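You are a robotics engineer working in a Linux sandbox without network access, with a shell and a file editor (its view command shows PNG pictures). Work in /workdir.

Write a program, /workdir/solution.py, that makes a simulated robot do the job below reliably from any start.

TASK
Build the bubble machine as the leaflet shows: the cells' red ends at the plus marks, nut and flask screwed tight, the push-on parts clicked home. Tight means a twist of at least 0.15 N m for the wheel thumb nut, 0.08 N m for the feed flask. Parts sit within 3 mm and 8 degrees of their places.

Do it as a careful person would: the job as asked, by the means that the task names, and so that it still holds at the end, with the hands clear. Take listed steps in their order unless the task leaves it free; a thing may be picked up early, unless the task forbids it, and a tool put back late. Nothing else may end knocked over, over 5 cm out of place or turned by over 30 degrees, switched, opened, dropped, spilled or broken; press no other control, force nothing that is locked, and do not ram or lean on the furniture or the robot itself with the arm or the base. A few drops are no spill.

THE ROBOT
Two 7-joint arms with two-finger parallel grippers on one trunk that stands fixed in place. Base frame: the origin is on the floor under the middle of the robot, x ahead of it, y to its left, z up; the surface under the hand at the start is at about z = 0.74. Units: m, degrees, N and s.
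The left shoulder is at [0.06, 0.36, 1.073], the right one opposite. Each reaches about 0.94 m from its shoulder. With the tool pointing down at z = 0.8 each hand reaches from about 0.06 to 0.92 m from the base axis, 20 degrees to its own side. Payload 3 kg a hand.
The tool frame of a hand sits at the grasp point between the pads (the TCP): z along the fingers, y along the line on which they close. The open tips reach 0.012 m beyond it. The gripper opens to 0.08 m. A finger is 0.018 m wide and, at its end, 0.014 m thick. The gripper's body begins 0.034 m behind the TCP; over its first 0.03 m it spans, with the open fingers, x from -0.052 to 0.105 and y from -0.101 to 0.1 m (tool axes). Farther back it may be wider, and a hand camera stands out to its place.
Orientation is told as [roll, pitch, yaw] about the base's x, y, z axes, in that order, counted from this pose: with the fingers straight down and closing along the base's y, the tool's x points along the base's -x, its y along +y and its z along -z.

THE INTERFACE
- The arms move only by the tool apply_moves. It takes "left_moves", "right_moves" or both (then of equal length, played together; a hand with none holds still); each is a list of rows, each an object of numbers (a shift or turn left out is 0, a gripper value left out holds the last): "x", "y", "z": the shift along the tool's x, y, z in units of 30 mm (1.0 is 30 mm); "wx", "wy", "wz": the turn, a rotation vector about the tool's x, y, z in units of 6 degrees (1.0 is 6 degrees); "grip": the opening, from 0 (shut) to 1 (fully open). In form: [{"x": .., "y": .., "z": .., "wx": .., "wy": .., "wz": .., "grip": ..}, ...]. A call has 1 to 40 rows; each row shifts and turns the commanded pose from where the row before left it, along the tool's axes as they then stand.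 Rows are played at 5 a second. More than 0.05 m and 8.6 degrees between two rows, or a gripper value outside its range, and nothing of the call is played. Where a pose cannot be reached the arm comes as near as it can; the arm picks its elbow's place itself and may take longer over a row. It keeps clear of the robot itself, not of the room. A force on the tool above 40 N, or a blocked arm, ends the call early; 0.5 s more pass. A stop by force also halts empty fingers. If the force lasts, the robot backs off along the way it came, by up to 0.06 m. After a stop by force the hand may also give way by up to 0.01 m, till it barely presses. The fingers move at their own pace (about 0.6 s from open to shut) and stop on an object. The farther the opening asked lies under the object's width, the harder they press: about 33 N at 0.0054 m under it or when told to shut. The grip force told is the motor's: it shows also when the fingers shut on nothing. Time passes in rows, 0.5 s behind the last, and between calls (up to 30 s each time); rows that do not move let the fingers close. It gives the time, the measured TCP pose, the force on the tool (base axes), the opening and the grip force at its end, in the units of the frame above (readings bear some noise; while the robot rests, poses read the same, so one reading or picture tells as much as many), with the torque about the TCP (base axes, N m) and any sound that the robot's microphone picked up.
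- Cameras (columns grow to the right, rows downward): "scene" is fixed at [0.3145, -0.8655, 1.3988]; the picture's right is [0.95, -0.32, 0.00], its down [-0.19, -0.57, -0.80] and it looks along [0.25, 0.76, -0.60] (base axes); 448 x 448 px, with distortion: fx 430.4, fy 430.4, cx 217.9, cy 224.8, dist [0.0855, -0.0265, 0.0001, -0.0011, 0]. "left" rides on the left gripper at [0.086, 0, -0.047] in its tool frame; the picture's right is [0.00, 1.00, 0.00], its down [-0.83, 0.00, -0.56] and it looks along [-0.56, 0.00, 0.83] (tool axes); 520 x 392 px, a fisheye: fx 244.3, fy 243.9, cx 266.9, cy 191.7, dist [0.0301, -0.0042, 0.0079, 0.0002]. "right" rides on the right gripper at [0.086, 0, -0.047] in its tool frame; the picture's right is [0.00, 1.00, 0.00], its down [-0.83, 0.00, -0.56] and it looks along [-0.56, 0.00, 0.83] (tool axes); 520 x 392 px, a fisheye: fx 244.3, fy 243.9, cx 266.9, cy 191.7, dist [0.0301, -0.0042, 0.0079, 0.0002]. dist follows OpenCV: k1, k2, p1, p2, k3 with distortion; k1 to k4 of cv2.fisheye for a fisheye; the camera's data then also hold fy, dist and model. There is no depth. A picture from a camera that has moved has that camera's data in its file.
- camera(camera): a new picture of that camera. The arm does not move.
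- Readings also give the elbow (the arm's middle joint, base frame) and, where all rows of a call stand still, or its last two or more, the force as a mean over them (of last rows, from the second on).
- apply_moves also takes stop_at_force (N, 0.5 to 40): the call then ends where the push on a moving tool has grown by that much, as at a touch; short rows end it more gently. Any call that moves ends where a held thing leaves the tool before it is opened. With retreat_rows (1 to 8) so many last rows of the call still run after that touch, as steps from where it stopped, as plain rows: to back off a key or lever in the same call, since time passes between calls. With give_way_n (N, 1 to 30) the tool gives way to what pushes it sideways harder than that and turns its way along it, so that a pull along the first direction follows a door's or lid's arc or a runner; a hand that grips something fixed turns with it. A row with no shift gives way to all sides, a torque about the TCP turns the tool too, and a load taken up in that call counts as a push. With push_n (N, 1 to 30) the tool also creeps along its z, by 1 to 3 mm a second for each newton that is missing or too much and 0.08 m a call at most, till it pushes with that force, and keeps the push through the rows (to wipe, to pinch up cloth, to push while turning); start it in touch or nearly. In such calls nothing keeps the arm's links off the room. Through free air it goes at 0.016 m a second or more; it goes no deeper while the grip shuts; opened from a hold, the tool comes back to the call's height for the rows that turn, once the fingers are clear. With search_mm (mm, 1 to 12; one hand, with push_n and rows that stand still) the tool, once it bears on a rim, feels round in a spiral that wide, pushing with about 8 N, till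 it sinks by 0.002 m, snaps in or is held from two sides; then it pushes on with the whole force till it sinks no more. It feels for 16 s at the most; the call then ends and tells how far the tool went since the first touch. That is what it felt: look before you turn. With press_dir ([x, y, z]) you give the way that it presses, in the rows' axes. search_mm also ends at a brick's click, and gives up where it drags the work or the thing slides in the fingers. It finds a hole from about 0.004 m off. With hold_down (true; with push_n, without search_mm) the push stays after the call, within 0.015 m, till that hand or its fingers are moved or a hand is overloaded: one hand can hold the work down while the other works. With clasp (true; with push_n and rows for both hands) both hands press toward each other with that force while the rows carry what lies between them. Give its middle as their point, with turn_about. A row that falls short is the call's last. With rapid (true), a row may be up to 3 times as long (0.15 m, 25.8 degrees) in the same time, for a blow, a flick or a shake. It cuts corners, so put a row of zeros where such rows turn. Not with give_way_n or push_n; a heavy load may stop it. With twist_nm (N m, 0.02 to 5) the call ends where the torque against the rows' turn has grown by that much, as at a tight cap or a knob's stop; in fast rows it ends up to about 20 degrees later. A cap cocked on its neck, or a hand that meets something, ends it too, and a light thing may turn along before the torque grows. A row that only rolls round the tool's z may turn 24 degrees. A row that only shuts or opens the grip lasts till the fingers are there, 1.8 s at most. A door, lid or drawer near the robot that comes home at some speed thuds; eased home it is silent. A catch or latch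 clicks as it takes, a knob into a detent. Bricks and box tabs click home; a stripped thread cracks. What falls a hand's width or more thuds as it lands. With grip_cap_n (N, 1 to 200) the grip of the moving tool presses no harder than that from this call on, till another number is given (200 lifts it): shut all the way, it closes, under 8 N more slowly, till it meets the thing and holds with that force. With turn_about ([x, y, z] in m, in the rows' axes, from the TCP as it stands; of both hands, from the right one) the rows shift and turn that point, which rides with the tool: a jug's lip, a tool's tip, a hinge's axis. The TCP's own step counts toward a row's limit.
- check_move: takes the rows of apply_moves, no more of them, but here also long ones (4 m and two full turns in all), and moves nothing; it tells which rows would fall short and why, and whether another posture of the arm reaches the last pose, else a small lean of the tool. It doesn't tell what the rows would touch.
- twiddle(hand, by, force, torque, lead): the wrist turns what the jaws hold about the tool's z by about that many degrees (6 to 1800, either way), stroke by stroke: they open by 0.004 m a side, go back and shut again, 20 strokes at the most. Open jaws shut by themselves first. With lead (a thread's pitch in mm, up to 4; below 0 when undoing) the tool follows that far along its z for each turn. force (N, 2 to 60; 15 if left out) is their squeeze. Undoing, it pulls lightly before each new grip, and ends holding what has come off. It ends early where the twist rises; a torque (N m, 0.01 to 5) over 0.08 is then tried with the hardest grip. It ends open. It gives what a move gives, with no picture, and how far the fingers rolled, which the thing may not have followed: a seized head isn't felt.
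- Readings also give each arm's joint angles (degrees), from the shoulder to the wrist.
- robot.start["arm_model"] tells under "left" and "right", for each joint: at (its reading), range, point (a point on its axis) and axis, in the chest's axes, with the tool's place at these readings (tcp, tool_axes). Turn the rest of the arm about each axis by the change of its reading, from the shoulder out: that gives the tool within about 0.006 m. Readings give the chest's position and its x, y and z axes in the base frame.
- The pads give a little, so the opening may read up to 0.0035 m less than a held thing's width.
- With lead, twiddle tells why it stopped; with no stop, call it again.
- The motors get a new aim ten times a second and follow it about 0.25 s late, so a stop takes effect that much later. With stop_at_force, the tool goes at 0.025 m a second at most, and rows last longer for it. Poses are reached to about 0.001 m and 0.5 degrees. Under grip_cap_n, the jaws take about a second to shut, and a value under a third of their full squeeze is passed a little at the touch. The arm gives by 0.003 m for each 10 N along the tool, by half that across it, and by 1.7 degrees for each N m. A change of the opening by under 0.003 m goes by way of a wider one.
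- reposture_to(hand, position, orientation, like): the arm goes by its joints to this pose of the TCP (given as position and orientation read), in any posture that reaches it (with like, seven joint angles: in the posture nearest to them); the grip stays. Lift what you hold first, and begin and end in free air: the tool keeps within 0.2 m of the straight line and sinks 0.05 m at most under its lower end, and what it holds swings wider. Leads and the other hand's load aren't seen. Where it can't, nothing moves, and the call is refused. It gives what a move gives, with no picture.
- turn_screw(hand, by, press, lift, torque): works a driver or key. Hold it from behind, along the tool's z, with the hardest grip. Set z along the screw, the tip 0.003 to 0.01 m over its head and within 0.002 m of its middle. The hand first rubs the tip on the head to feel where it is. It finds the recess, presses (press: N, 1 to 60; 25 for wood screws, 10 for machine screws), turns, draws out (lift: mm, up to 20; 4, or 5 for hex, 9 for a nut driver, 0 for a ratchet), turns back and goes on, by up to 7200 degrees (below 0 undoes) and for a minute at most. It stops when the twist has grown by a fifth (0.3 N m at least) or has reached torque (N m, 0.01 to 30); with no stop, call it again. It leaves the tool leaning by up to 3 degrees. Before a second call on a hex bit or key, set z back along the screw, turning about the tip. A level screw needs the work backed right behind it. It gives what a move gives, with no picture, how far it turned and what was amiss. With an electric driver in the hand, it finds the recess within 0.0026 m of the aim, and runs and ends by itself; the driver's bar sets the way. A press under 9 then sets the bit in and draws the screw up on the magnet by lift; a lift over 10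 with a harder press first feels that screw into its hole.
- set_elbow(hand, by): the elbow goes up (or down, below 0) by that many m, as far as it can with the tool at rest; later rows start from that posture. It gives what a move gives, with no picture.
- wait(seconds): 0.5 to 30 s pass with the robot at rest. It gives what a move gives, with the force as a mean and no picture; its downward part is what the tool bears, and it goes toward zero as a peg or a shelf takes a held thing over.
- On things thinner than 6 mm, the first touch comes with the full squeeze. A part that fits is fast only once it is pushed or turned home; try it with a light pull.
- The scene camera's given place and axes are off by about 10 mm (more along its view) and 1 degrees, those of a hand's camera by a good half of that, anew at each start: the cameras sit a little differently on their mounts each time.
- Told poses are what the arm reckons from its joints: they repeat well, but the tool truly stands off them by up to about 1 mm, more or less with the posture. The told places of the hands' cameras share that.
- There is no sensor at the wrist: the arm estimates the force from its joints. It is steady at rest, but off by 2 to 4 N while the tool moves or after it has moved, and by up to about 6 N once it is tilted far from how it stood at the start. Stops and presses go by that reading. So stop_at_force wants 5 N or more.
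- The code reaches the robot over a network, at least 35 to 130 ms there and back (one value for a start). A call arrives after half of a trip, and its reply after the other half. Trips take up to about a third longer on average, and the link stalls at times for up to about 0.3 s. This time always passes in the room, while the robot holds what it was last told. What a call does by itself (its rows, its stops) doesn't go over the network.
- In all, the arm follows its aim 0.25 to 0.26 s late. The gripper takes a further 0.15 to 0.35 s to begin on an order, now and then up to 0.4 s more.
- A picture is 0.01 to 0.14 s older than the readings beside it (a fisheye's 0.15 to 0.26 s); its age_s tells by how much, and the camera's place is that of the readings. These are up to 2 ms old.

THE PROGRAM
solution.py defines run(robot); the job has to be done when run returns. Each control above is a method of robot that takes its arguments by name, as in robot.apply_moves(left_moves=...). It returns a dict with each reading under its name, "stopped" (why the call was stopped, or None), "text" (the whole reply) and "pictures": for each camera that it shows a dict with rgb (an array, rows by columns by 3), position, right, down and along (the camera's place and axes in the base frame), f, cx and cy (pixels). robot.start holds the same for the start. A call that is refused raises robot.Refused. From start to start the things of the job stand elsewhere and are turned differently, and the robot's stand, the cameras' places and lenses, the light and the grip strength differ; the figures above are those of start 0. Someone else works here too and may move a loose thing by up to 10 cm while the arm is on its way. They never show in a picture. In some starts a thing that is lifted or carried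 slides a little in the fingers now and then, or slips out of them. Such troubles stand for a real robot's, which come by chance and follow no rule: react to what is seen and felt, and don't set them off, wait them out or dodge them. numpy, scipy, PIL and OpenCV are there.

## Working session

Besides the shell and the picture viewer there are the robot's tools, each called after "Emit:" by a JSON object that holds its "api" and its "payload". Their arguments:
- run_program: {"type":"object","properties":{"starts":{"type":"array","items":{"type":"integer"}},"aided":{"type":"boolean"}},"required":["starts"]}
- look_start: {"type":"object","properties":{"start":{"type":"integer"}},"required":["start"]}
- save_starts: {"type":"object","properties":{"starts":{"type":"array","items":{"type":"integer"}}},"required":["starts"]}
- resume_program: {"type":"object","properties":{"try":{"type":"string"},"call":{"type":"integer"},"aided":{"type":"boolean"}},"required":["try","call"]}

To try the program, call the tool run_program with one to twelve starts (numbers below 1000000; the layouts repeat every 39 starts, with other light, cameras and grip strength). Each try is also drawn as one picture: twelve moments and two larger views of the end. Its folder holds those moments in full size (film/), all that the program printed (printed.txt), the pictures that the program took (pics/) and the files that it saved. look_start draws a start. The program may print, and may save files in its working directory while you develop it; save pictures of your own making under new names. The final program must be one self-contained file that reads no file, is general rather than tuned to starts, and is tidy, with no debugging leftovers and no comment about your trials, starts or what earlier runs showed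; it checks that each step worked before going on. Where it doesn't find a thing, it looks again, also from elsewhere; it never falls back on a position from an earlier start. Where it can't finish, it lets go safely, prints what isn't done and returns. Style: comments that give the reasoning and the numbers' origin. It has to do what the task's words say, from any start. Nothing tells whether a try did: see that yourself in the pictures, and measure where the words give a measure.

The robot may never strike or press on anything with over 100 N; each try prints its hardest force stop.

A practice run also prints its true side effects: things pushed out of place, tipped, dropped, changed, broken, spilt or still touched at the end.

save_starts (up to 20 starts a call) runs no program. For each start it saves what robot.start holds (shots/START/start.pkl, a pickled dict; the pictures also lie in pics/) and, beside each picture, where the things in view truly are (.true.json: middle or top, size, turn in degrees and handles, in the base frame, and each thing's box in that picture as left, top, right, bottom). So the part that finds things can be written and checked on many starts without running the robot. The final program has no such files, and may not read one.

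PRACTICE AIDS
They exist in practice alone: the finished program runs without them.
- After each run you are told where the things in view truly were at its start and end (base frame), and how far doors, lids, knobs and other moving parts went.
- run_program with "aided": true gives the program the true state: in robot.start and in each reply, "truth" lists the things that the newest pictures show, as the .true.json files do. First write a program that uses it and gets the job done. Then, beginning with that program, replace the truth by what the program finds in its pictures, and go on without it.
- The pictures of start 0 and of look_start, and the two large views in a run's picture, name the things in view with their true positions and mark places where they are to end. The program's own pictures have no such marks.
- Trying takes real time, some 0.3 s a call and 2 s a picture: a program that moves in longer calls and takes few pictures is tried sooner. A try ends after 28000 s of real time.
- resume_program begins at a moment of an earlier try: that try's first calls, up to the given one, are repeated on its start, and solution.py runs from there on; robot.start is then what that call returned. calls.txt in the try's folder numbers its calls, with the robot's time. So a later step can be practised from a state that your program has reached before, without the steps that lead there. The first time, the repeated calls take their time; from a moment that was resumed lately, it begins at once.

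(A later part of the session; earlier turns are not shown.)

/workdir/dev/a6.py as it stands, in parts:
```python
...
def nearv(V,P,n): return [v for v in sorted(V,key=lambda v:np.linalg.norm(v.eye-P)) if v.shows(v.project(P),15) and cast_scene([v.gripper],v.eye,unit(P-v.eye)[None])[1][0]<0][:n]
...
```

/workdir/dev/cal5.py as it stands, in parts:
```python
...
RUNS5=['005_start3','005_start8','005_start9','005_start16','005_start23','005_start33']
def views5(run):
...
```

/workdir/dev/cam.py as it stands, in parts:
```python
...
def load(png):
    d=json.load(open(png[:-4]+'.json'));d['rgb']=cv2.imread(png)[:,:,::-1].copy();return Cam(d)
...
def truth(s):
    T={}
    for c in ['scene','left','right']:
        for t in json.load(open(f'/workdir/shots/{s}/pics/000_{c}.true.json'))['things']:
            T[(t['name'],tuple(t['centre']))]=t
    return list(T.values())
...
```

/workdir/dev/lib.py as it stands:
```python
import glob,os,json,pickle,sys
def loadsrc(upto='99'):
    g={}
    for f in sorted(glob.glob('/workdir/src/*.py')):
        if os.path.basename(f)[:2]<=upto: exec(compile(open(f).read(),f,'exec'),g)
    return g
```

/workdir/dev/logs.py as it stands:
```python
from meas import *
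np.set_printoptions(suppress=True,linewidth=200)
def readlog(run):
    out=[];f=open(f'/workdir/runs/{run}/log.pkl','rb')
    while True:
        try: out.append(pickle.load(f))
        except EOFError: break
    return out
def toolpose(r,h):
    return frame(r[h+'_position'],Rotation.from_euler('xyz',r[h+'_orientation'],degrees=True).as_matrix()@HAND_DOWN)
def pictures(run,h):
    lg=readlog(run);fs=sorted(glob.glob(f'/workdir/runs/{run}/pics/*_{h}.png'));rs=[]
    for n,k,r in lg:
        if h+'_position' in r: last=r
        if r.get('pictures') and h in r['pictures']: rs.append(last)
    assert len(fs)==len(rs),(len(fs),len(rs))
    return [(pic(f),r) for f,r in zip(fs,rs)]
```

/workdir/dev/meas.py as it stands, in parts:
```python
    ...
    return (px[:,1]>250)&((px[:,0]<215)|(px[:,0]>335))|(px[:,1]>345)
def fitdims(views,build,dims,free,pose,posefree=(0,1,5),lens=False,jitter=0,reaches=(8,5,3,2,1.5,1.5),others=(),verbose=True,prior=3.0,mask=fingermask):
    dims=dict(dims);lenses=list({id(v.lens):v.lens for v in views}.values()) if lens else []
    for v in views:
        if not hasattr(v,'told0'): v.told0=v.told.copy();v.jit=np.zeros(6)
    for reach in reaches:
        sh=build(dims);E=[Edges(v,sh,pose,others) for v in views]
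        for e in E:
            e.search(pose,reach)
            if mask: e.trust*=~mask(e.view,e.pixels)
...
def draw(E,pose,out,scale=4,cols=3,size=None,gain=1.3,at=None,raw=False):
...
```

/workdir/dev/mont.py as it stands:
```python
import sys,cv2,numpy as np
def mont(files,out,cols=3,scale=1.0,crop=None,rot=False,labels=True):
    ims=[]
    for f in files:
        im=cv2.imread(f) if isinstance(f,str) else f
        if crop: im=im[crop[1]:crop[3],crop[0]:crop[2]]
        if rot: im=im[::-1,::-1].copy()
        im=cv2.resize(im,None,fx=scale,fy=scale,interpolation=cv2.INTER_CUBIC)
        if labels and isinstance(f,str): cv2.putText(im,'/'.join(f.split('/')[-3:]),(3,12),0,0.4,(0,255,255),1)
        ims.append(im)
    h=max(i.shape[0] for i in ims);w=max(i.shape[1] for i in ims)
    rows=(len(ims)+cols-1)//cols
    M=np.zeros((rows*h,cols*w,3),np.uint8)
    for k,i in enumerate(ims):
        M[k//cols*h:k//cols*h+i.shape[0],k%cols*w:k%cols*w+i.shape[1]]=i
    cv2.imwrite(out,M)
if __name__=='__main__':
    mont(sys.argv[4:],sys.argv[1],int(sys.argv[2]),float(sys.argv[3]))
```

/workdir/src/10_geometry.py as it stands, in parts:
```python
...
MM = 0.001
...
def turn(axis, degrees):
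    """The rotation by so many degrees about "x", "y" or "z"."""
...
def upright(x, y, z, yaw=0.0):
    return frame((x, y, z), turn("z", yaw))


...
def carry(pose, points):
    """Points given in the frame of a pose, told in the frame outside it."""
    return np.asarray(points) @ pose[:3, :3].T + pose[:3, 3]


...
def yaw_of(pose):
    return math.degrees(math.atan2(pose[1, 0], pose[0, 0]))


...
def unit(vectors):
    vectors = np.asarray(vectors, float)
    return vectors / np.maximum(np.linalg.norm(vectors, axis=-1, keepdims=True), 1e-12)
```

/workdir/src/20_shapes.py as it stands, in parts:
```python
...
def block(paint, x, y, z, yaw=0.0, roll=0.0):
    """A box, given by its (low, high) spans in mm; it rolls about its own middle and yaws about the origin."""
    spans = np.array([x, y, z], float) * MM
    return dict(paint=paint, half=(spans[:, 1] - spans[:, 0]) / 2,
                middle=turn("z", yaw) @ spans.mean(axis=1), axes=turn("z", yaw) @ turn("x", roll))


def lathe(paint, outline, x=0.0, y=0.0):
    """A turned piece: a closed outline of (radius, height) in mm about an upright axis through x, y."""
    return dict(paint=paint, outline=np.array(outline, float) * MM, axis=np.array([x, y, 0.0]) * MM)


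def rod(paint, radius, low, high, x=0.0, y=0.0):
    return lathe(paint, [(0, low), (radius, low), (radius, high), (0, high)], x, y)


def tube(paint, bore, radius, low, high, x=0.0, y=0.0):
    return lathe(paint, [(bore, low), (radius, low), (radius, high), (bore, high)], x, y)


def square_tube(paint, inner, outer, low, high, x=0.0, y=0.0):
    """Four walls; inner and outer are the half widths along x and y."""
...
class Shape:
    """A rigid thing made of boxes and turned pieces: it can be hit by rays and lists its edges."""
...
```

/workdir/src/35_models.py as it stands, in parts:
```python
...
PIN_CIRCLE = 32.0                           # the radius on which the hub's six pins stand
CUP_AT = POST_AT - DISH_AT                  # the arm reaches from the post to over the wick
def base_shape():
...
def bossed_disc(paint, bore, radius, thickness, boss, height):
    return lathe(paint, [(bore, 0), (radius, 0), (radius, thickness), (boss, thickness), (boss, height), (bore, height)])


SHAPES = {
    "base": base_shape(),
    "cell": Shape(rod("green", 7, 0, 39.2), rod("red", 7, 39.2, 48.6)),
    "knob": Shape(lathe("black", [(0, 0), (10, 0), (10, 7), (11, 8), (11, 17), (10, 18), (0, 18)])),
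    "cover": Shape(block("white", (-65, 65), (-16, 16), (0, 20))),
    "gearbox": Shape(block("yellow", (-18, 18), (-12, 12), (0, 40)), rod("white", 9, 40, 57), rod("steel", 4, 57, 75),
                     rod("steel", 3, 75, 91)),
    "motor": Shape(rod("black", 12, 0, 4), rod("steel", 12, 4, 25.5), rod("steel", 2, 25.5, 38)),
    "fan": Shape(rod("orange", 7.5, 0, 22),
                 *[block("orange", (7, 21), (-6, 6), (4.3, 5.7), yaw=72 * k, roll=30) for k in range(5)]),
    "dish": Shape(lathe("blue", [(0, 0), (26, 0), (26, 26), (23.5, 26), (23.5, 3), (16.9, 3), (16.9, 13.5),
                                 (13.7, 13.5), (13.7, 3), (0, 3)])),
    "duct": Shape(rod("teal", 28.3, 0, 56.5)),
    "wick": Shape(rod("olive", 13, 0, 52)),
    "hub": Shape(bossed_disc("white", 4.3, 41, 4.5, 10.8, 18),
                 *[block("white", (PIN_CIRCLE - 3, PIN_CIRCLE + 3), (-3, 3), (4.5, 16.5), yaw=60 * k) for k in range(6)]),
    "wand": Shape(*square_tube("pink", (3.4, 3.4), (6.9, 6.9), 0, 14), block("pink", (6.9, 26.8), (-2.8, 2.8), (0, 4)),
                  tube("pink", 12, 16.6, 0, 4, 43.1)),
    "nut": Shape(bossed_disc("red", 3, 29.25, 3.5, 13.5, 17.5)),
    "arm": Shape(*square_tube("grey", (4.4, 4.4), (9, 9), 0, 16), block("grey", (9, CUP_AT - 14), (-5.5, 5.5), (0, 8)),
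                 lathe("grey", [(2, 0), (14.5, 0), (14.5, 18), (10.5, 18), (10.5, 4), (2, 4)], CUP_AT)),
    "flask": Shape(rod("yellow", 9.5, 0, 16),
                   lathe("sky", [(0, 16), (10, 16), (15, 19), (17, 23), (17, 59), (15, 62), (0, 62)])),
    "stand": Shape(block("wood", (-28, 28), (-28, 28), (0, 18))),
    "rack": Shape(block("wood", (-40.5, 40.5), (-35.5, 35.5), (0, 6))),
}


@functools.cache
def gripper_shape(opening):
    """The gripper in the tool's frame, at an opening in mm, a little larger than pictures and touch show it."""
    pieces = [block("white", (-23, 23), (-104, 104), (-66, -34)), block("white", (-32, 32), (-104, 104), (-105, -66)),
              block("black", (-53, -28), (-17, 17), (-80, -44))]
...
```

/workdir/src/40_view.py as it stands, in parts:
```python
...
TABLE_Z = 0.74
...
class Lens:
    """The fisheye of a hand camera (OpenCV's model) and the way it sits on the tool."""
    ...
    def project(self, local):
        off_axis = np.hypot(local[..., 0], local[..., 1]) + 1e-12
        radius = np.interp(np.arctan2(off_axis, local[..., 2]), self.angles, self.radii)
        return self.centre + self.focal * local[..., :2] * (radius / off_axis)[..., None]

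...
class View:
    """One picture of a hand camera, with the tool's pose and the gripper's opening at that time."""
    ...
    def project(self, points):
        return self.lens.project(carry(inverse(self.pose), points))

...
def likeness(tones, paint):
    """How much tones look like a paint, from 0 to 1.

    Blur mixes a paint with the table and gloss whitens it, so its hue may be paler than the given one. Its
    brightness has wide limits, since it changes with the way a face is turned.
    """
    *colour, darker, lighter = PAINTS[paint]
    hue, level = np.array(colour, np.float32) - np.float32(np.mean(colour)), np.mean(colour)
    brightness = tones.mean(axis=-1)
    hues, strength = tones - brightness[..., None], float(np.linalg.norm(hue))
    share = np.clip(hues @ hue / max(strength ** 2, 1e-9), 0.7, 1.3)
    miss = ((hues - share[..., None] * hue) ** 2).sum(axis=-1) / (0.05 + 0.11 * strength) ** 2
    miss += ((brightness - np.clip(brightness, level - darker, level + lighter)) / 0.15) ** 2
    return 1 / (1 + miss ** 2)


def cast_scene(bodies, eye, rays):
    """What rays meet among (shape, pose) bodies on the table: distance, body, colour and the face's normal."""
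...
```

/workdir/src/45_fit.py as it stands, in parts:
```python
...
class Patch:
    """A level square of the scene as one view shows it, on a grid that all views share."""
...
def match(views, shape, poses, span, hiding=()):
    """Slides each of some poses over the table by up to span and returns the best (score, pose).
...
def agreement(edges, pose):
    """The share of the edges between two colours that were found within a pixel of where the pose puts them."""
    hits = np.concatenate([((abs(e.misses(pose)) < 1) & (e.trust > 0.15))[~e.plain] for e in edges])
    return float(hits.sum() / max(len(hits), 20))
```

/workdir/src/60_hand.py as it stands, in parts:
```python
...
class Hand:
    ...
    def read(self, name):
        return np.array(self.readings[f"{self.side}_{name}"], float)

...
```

```bash
cd /workdir && cat > src/30_paints.py <<'EOF'
# Colours as the logarithm of red, green and blue over those of the table top, read off the parts' upper faces; then
# by how much a face may be darker and lighter than that.
PAINTS = {
    "table": (0.0, 0.0, 0.0, 1.0, 0.6),
    "black": (-0.53, -0.64, -0.5, 1.0, 0.25),
    "blue": (-0.98, -0.47, 0.22, 1.2, 0.35),
    "green": (-0.45, 0.1, -0.31, 0.65, 0.35),
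    "grey": (-0.08, -0.18, -0.01, 0.9, 0.35),
    "label": (0.52, 0.44, 0.64, 0.6, 0.35),
    "olive": (-0.15, 0.14, -0.41, 0.95, 0.3),
    "orange": (0.43, -0.31, -0.87, 0.8, 0.4),
    "pink": (0.46, -0.12, 0.19, 0.95, 0.3),
    "purple": (-0.02, -0.48, 0.35, 0.8, 0.3),
    "red": (0.45, -0.8, -0.79, 0.85, 0.45),
    "sky": (0.32, 0.41, 0.73, 0.5, 0.3),
    "steel": (0.15, 0.06, 0.14, 0.7, 0.7),
    "teal": (-1.0, -0.15, -0.03, 1.2, 0.35),
    "white": (0.62, 0.48, 0.59, 0.65, 0.45),
    "wood": (0.3, -0.08, -0.32, 1.0, 0.35),
    "yellow": (0.58, 0.28, -0.9, 0.75, 0.4),
}
EOF
sed -i 's/(0.05 + 0.11 \* strength)/(0.035 + 0.11 * strength)/' src/40_view.py
cd dev && sed -i '1i import os;os.environ.setdefault("OMP_NUM_THREADS","1");os.environ.setdefault("OPENBLAS_NUM_THREADS","1")' lib.py && echo "cv2.setNumThreads(1)" >> meas.py && sed -i 's/mask=fingermask/mask=None/' meas.py && cat > m5.py <<'EOF'
from a6 import *
G=lambda d:type('g',(),d)
def arm(d):
    g=G(d);return Shape(*square_tube('grey',(g.i,g.i),(g.o,g.o),0,g.h),block('grey',(g.o,g.x-g.R+.3),(-g.w,g.w),(0,g.t)),lathe('grey',[(2,0),(g.R,0),(g.R,g.ch),(g.r,g.ch),(g.r,4),(2,4)],g.x))
def flask(d):
    g=G(d);return Shape(rod('yellow',g.r,0,g.n),lathe('sky',[(0,g.n),(g.r+1,g.n),(g.R-2,g.s-3),(g.R,g.s),(g.R,g.h-g.c),(g.R-g.c,g.h),(0,g.h)]),tube('label',g.R,g.R+.1,g.l0,g.l1))
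def fan(d):
    g=G(d);return Shape(rod('orange',g.r,0,g.h),*[block('orange',(7,g.R),(-g.w,g.w),(g.z-.7,g.z+.7),yaw=72*k,roll=g.roll*5) for k in range(5)])
def motor(d):
    g=G(d);return Shape(rod('black',g.R,0,g.f),rod('steel',g.R,g.f,g.h),rod('steel',g.r,g.h,g.h2))
def cover(d):
    g=G(d);return Shape(block('white',(-g.a,g.a),(-g.b,g.b),(0,g.h)))
def rack(d):
    g=G(d);return Shape(block('wood',(-g.a,g.a),(-g.b,g.b),(0,g.h)))
def cell(d):
    g=G(d);return Shape(rod('green',g.R,g.a,g.m),rod('red',g.R,g.m,g.b))
J=dict(arm=(arm,dict(i=4.4,o=9,h=16,x=52.3,R=14.5,r=10.5,w=5.5,t=8,ch=18)),flask=(flask,dict(r=9.5,n=16,R=17,s=23,h=62,c=2,l0=27,l1=52)),
 fan=(fan,dict(r=7.5,h=22,R=21,w=6,z=5,roll=6)),fan2=(fan,dict(r=7.5,h=22,R=21,w=6,z=5,roll=-6)),motor=(motor,dict(R=12,f=4,h=25.5,r=2,h2=38)),cover=(cover,dict(a=65,b=16,h=20)),rack=(rack,dict(a=40.5,b=35.5,h=6)),stand=(rack,dict(a=28,b=28,h=18)))
allp=pickle.load(open('parts5.pkl','rb'));ims=[];VV={r:views5(r)[0] for r in RUNS5}
for k in sys.argv[1:]:
    f,d0=J[k];D=[];n=0
    for run in RUNS5:
        for kk,p in allp[run]:
            if kk==k.rstrip('2'):
                vs=nearv(VV[run],carry(p,SHAPES[kk].middle),7)
                if kk=='fan': p=match(vs[:4],f(d0),[p@upright(0,0,0,y) for y in range(0,72,6)],.004)[1]
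                d,p,E=fitdims(vs,f,d0,[],p,reaches=(4,3),verbose=False)
                d,p,E=fitdims(vs,f,d,list(d),p,reaches=(3,2.5,2,2,2),jitter=1.5,verbose=False);D.append([*d.values(),agreement(E,p)])
                if n<5: ims+=draw(E[:1],p,None,scale=2.2);n+=1
    print(k,' '.join(f'{a}={m:.2f}({s:.2f})' for a,m,s in zip([*d0,'agree'],np.median(D,0),np.std(D,0))))
mont(ims,'../v/a.png',5)
EOF
python m5.py arm flask fan fan2 motor cover rack stand; python -c "
import cv2;im=cv2.imread('../v/a.png');cv2.imwrite('../v/a.png',im[:330*5])"
```

```text
arm i=4.41(1.66) o=8.85(0.49) h=15.61(1.24) x=52.29(0.18) R=14.70(0.08) r=11.00(1.22) w=5.73(0.13) t=7.54(0.36) ch=15.81(0.99) agree=0.79(0.04)
flask r=8.73(0.58) n=15.21(0.10) R=17.06(0.05) s=23.95(0.60) h=59.48(0.62) c=1.37(0.41) l0=29.13(0.55) l1=53.53(0.51) agree=0.83(0.08)
fan r=7.84(0.10) h=23.44(1.74) R=21.78(0.16) w=7.26(0.09) z=6.60(0.53) roll=6.48(0.33) agree=0.82(0.04)
fan2 r=7.86(0.09) h=23.47(1.19) R=21.96(0.44) w=6.01(1.28) z=5.60(1.81) roll=4.29(2.50) agree=0.76(0.12)
motor R=11.81(0.25) f=4.33(0.70) h=24.38(0.98) r=1.90(0.69) h2=37.25(1.03) agree=0.79(0.09)
cover a=65.19(0.09) b=15.72(0.09) h=19.93(0.48) agree=0.95(0.01)
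rack a=39.97(0.07) b=34.93(0.17) h=5.73(0.57) agree=0.97(0.02)
stand a=28.05(0.12) b=28.05(0.07) h=17.80(0.28) agree=0.98(0.02)
```

View /workdir/v/a.png

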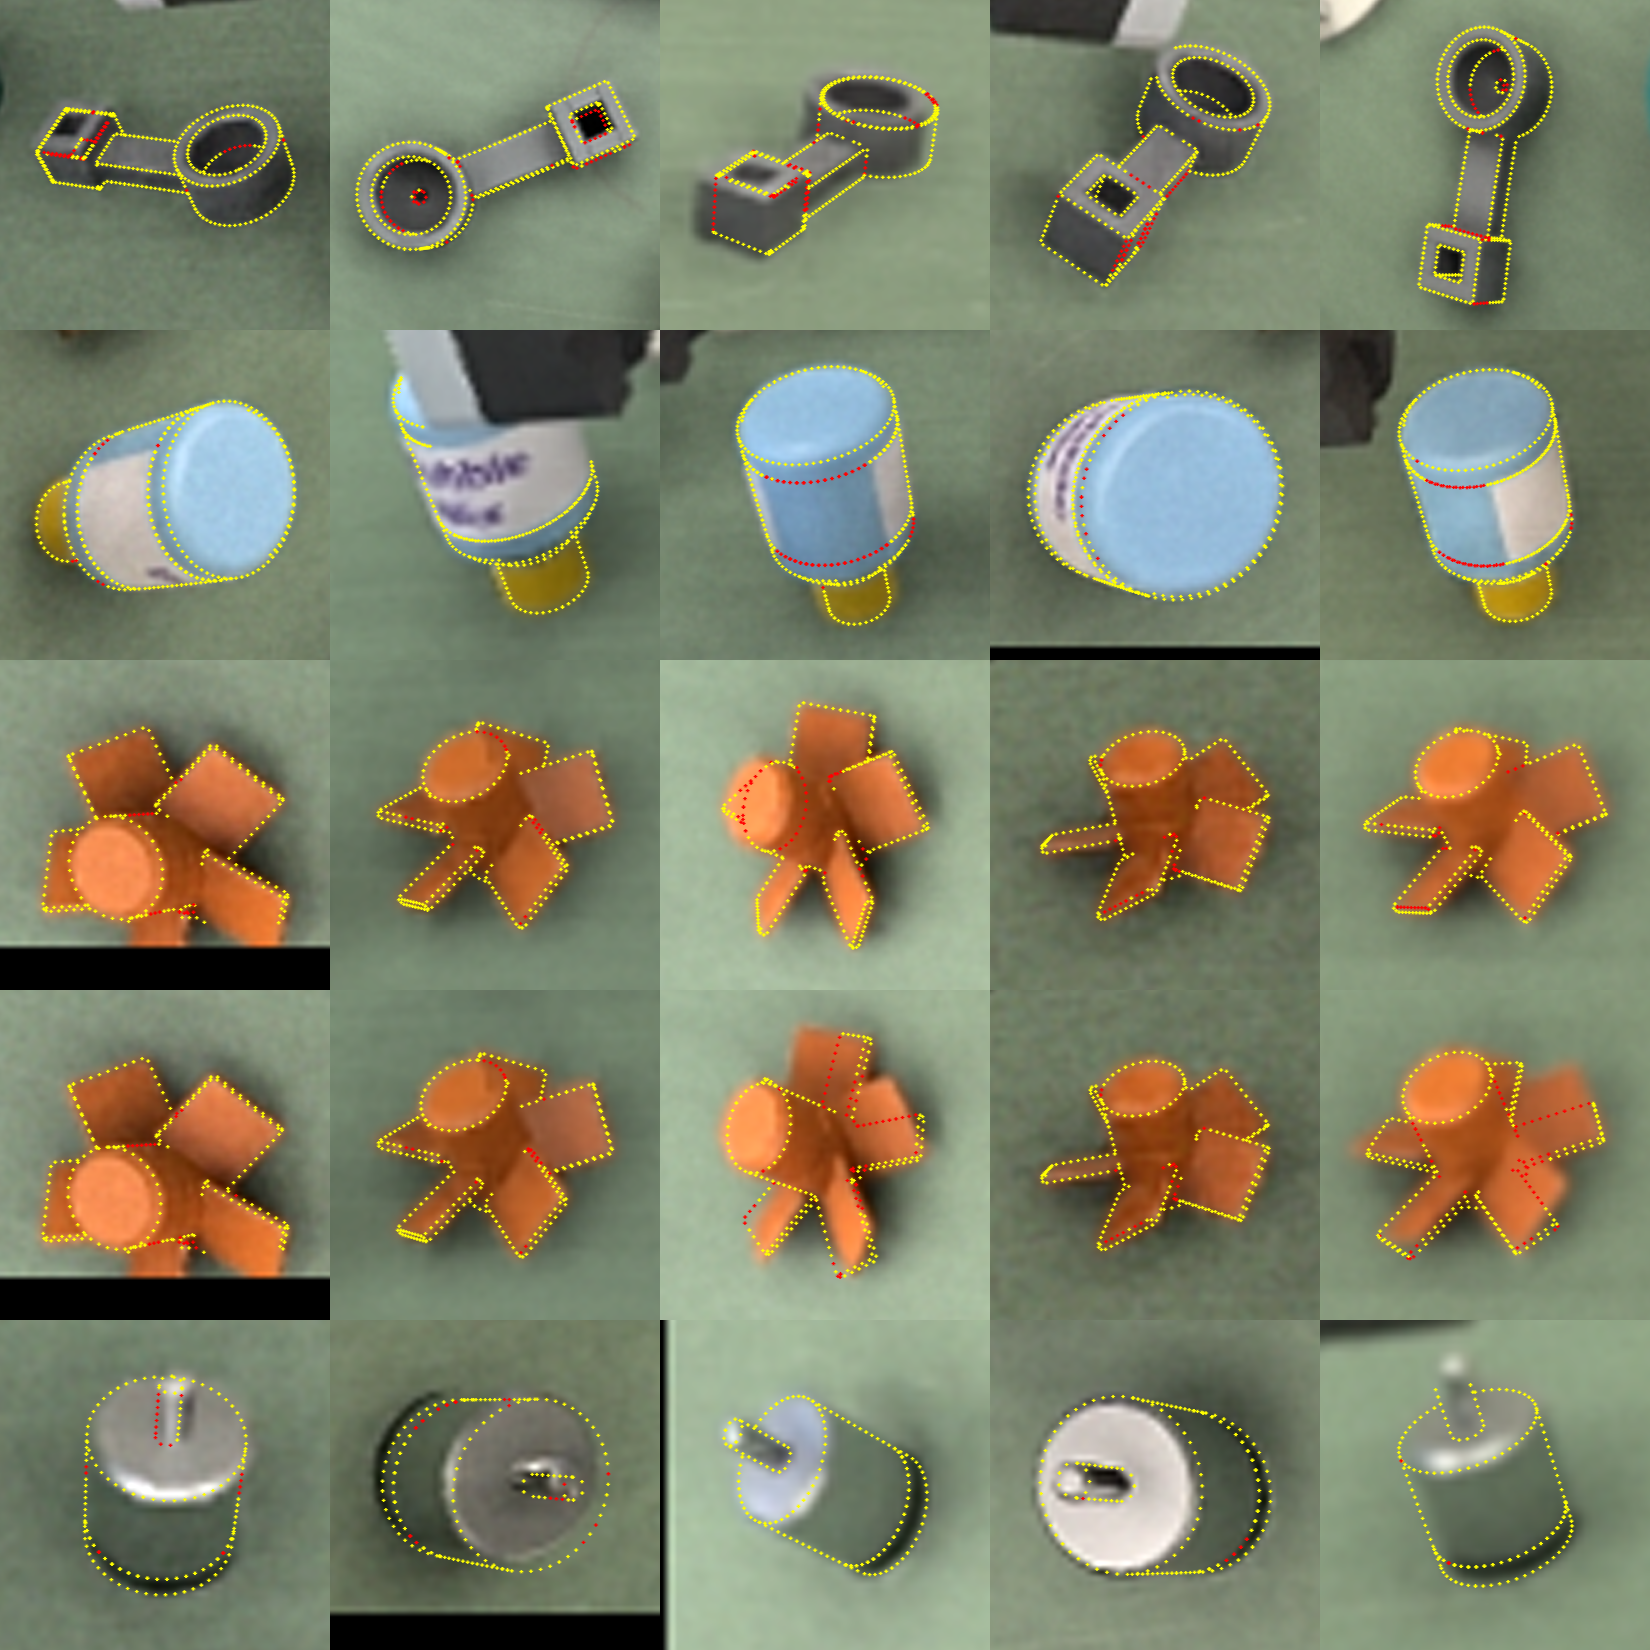

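```bash
cd /workdir && python - <<'EOF'
p='src/35_models.py';s=open(p).read()
a=s.index('SHAPES = {');b=s.index('@functools.cache')
s=s[:a]+'''SHAPES = {
    "base": base_shape(),
    "cell": Shape(rod("green", 7, 0, 39.2), rod("red", 7, 39.2, 48.6)),
    "knob": Shape(lathe("black", [(0, 0), (10, 0), (10, 7), (11, 8), (11, 17), (10, 18), (0, 18)])),
    "cover": Shape(block("white", (-65.2, 65.2), (-15.8, 15.8), (0, 20))),
    "gearbox": Shape(block("yellow", (-18, 18), (-12, 12), (0, 40)), rod("white", 9, 40, 57), rod("steel", 4, 57, 75),
                     rod("steel", 3, 75, 91)),
    "motor": Shape(rod("black", 12, 0, 4), rod("mirror", 12, 4, 24), rod("steel", 11.6, 24, 25.3),
                   rod("steel", 2, 25.3, 38)),
    "fan": Shape(rod("orange", 7.9, 0, 24),
                 *[block("orange", (7, 21.8), (-7.2, 7.2), (5.9, 7.3), yaw=72 * k, roll=32) for k in range(5)]),
    "dish": Shape(lathe("blue", [(0, 0), (26, 0), (26, 26), (23.5, 26), (23.5, 3), (16.9, 3), (16.9, 13.5),
                                 (13.7, 13.5), (13.7, 3), (0, 3)])),
    "duct": Shape(rod("teal", 28.3, 0, 56.5)),
    "wick": Shape(rod("olive", 13, 0, 52)),
    "hub": Shape(bossed_disc("white", 4.3, 41, 4.5, 10.8, 18),
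                 *[block("white", (PIN_CIRCLE - 3, PIN_CIRCLE + 3), (-3, 3), (4.5, 16.5), yaw=60 * k) for k in range(6)]),
    "wand": Shape(*square_tube("pink", (3.4, 3.4), (6.9, 6.9), 0, 14), block("pink", (6.9, 26.8), (-2.8, 2.8), (0, 4)),
                  tube("pink", 12, 16.6, 0, 4, 43.1)),
    "nut": Shape(bossed_disc("red", 3, 29.25, 3.5, 13.5, 17.5)),
    "arm": Shape(*square_tube("grey", (4.4, 4.4), (8.9, 8.9), 0, 15.8), block("grey", (8.9, 38), (-5.8, 5.8), (0, 7.7)),
                 lathe("grey", [(2, 0), (14.7, 0), (14.7, 16), (10.5, 16), (10.5, 4), (2, 4)], CUP_AT)),
    "flask": Shape(rod("yellow", 9, 0, 15.3), tube("label", 17, 17.1, 29, 53.5),
                   lathe("sky", [(0, 15.3), (10, 15.3), (15, 21), (17, 24), (17, 58.5), (15.5, 60), (0, 60)])),
    "stand": Shape(block("wood", (-28, 28), (-28, 28), (0, 18))),
    "rack": Shape(block("wood", (-40, 40), (-35, 35), (0, 6))),
    # An A3 sheet that leans back by 24 degrees; its frame sits under the middle of its foot, with y to the back.
    "leaflet": Shape(block("white", (-217.5, 217.5), (62, 64), (-13.4, 296.6), roll=-24)),
}


'''+s[b:]
open(p,'w').write(s)
p='src/30_paints.py';s=open(p).read()
s=s.replace('''    "olive"''','''    "mirror": (-0.42, -0.44, -0.42, 0.5, 0.2),        # bright metal that shows the table
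    "olive"''');open(p,'w').write(s)
EOF
cat > src/47_find.py <<'EOF'
class Chart:
    """The table from above at some height over it, as several views show it together."""

    STEP = 5 * MM

    def __init__(self, views, height, hiding=(), middle=(0.6, 0.0), reach=0.75):
        self.patches = [Patch(view, np.array([*middle, TABLE_Z + height]), int(reach / self.STEP), self.STEP, hiding)
                        for view in views]
        self.points = self.patches[0].points
        # A view counts by the number of its pixels that fall on a cell.
        self.weights = [(patch.seen & np.isinf(patch.depth)) / np.linalg.norm(self.points - patch.eye, axis=-1) ** 3
                        for patch in self.patches]
        self.layers = {}

    def layer(self, paint):
        if paint not in self.layers:
            total = sum(weight * likeness(patch.tones, paint) for patch, weight in zip(self.patches, self.weights))
            self.layers[paint] = (total / (sum(self.weights) + 1e-3)).astype(np.float32)
        return self.layers[paint]

    def spots(self, paint, radius, count):
        """The places where a patch of paint of about that radius stands out most, with table top around it."""
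        own, cells = self.layer(paint), radius / self.STEP
        merit = cv2.GaussianBlur(own, (0, 0), 0.5 * cells) - cv2.GaussianBlur(own, (0, 0), 1.3 * cells)
        merit *= cv2.GaussianBlur(self.layer("table"), (0, 0), 2 * cells) > 0.15
        for _ in range(count):
            i, j = np.unravel_index(merit.argmax(), merit.shape)
            if merit[i, j] < 0.02:
                return
            yield self.points[i, j]
            cv2.circle(merit, (int(j), int(i)), int(cells + 2), 0, -1)


def best_views(views, point, count, hiding=()):
    """The nearest views that show a point unhidden."""
    def shows(view):
        depth = cast_scene([view.gripper, *hiding], view.eye, unit(point - view.eye)[None])[0][0]
        return view.shows(view.project(point), 12) and depth > np.linalg.norm(point - view.eye) - 15 * MM

    return [view for view in sorted(views, key=lambda v: np.linalg.norm(v.eye - point)) if shows(view)][:count]


def find_leaflet(views):
    """The leaflet's pose, from its foot: a straight line as long as the sheet, with table before it and paper behind."""
    chart = Chart(views, 0)
    size, length = len(chart.points), int(0.435 / chart.STEP)
    middle, found = chart.points[size // 2, size // 2], []
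    for yaw in range(-50, 51, 2):
        warp = cv2.getRotationMatrix2D((size // 2, size // 2), -yaw, 1)
        paper, table = (cv2.warpAffine(chart.layer(paint), warp, (size, size)) for paint in ("white", "table"))
        foot = np.roll(paper, -1, axis=0) * np.roll(table, 1, axis=0)
        # The table's own far edge runs on beyond the sheet's length, which counts against it.
        merit = 2 * cv2.blur(foot, (length, 1)) - 1.5 * cv2.blur(foot, (length * 3 // 2, 1))
        cell = np.unravel_index(merit.argmax(), merit.shape)
        at = middle + turn("z", yaw) @ np.array([*(np.array(cell) - size // 2), 0]) * chart.STEP
        found.append((merit[cell], upright(*at, yaw - 90)))
    merit, pose = max(found, key=lambda entry: entry[0])
    return (pose if merit > 0.15 else None), merit
EOF
cd dev && cat > a7.py <<'EOF'
from cal5 import *
ims=[]
for s in range(39):
    st=pickle.load(open(f'../shots/{s}/start.pkl','rb'));V=[View(st['pictures'][h],Lens(st['pictures'][h]),toolpose(st,h),.08) for h in('left','right')]
    p,m=find_leaflet(V);b=[t for t in C.truth(s) if t['name']=='machine base'][0]
    print(s,round(m,2),None if p is None else (p[:2,3].round(3),round(yaw_of(p)+90),(p[:2,3]-b['centre'][:2]).round(2)),end=' | ' if s%2==0 else '\n')
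for run in RUNS5:
    V,B=views5(run);p,m=find_leaflet([V[i] for i in (0,7,8,10,17,18)]);print(run,m,p[:2,3],yaw_of(p))
    f=lambda d:Shape(block('white',(-d['a'],d['a']),(d['h']/2*np.sin(np.radians(d['l']))-1,d['h']/2*np.sin(np.radians(d['l']))+1),(d['h']/2*(np.cos(np.radians(d['l']))-1),d['h']/2*(np.cos(np.radians(d['l']))+1)),roll=-d['l']))
    vs=[V[i] for i in (0,2,3,5,6,8,10,12,13,15,16,18)]
    d,p,E=fitdims(vs,f,dict(a=217.5,h=310,l=24),['a','l'],p,reaches=(8,6,4,3,3))
    ims+=draw([E[1],E[4]],p,None,scale=2.6)
mont(ims,'../v/a.png',4)
EOF
python a7.py
```

```text
0 0.63 (array([ 0.831, -0.212]), -4, array([ 0.26, -0.09])) | 1 0.75 (array([ 0.738, -0.055]), -2, array([ 0.27, -0.05]))
2 0.46 (array([1.077, 0.387]), 2, array([0.5 , 0.41])) | 3 0.66 (array([1.03 , 0.205]), 0, array([0.5 , 0.41]))
4 0.55 (array([ 0.791, -0.018]), 2, array([ 0.28, -0.04])) | 5 0.52 (array([ 1.025, -0.415]), 0, array([ 0.5 , -0.34]))
6 0.59 (array([ 1.121, -0.54 ]), 44, array([ 0.48, -0.49])) | 7 0.79 (array([0.794, 0.113]), -2, array([0.21, 0.1 ]))
8 0.77 (array([0.768, 0.066]), 2, array([0.26, 0.04])) | 9 0.66 (array([ 0.804, -0.074]), 6, array([0.3 , 0.02]))
10 0.81 (array([ 0.837, -0.117]), -4, array([ 0.26, -0.01])) | 11 0.41 (array([0.855, 0.136]), -2, array([0.23, 0.17]))
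12 0.64 (array([ 0.826, -0.1  ]), 8, array([0.26, 0.02])) | 13 0.76 (array([ 1.018, -0.622]), 40, array([ 0.45, -0.52]))
14 0.62 (array([ 1.14, -0.32]), 0, array([ 0.53, -0.26])) | 15 0.54 (array([ 0.888, -0.051]), 10, array([ 0.27, -0.05]))
16 0.65 (array([ 0.89 , -0.025]), 0, array([ 0.27, -0.07])) | 17 0.64 (array([0.815, 0.002]), -2, array([0.25, 0.01]))
18 0.5 (array([ 1.116, -0.716]), 4, array([ 0.49, -0.66])) | 19 0.47 (array([ 1.106, -0.728]), 2, array([ 0.53, -0.74]))
20 0.7 (array([ 0.692, -0.239]), 4, array([ 0.27, -0.09])) | 21 0.64 (array([1.075, 0.215]), 0, array([0.51, 0.37]))
22 0.55 (array([ 1.145, -0.465]), 0, array([ 0.53, -0.42])) | 23 0.82 (array([ 0.803, -0.047]), -2, array([ 0.29, -0.  ]))
24 0.6 (array([0.788, 0.103]), 4, array([0.28, 0.07])) | 25 0.74 (array([ 0.898, -0.009]), 6, array([ 0.29, -0.08]))
26 0.47 (array([ 1.232, -0.463]), 2, array([ 0.5, -0.4])) | 27 0.54 (array([1.105, 0.75 ]), 0, array([0.52, 0.71]))
28 0.34 (array([0.854, 0.024]), -6, array([0.27, 0.06])) | 29 0.66 (array([ 0.991, -0.737]), 2, array([ 0.5 , -0.76]))
30 0.32 (array([ 1.125, -0.685]), 0, array([ 0.5 , -0.58])) | 31 0.84 (array([ 0.912, -0.047]), -4, array([ 0.31, -0.  ]))
32 0.54 (array([1.085, 0.29 ]), 0, array([0.51, 0.45])) | 33 0.66 (array([1.015, 0.245]), 0, array([0.49, 0.33]))
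34 0.79 (array([1.085, 0.32 ]), 0, array([0.52, 0.37])) | 35 0.57 (array([0.851, 0.049]), -6, array([ 0.28, -0.01]))
36 0.34 (array([ 0.792, -0.002]), -8, array([0.26, 0.08])) | 37 0.74 (array([ 0.912, -0.067]), 8, array([ 0.24, -0.  ]))
38 0.38 (array([ 0.905, -0.164]), -8, array([ 0.3 , -0.05])) | 005_start3 0.6381545 [ 0.80306667 -0.20221011] -92.0
rms 0.62 n 2839.0 / 3035 pose [ 0.8121 -0.1968  0.74  ] -92.61 0.0
   a=210.08(0.12), l=22.68(0.31)
005_start8 0.6066936 [0.77762188 0.07124231] -88.0
rms 0.67 n 3170.0 / 3221 pose [0.783  0.0715 0.74  ] -87.45 0.0
   a=210.50(0.10), l=23.05(0.29)
005_start9 0.6343645 [ 0.80509333 -0.06585383] -86.0
rms 0.66 n 4178.0 / 4327 pose [ 0.814  -0.0622  0.74  ] -84.77 0.0
   a=217.84(0.18), l=28.09(0.16)
005_start16 0.6051396 [ 0.89 -0.02] -90.0
rms 0.68 n 2875.0 / 3053 pose [ 0.8964 -0.0153  0.74  ] -90.34 0.0
   a=210.83(0.14), l=22.03(0.29)
005_start23 0.7234715 [ 0.79383423 -0.03678713] -92.0
rms 0.66 n 4019.0 / 4092 pose [ 0.8048 -0.039   0.74  ] -91.67 0.0
   a=210.25(0.09), l=24.67(0.16)
005_start33 0.6709352 [ 0.79750832 -0.19872207] -80.0
rms 0.61 n 3654.0 / 3699 pose [ 0.804  -0.1963  0.74  ] -80.08 0.0
   a=211.86(0.14), l=26.55(0.28)
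```

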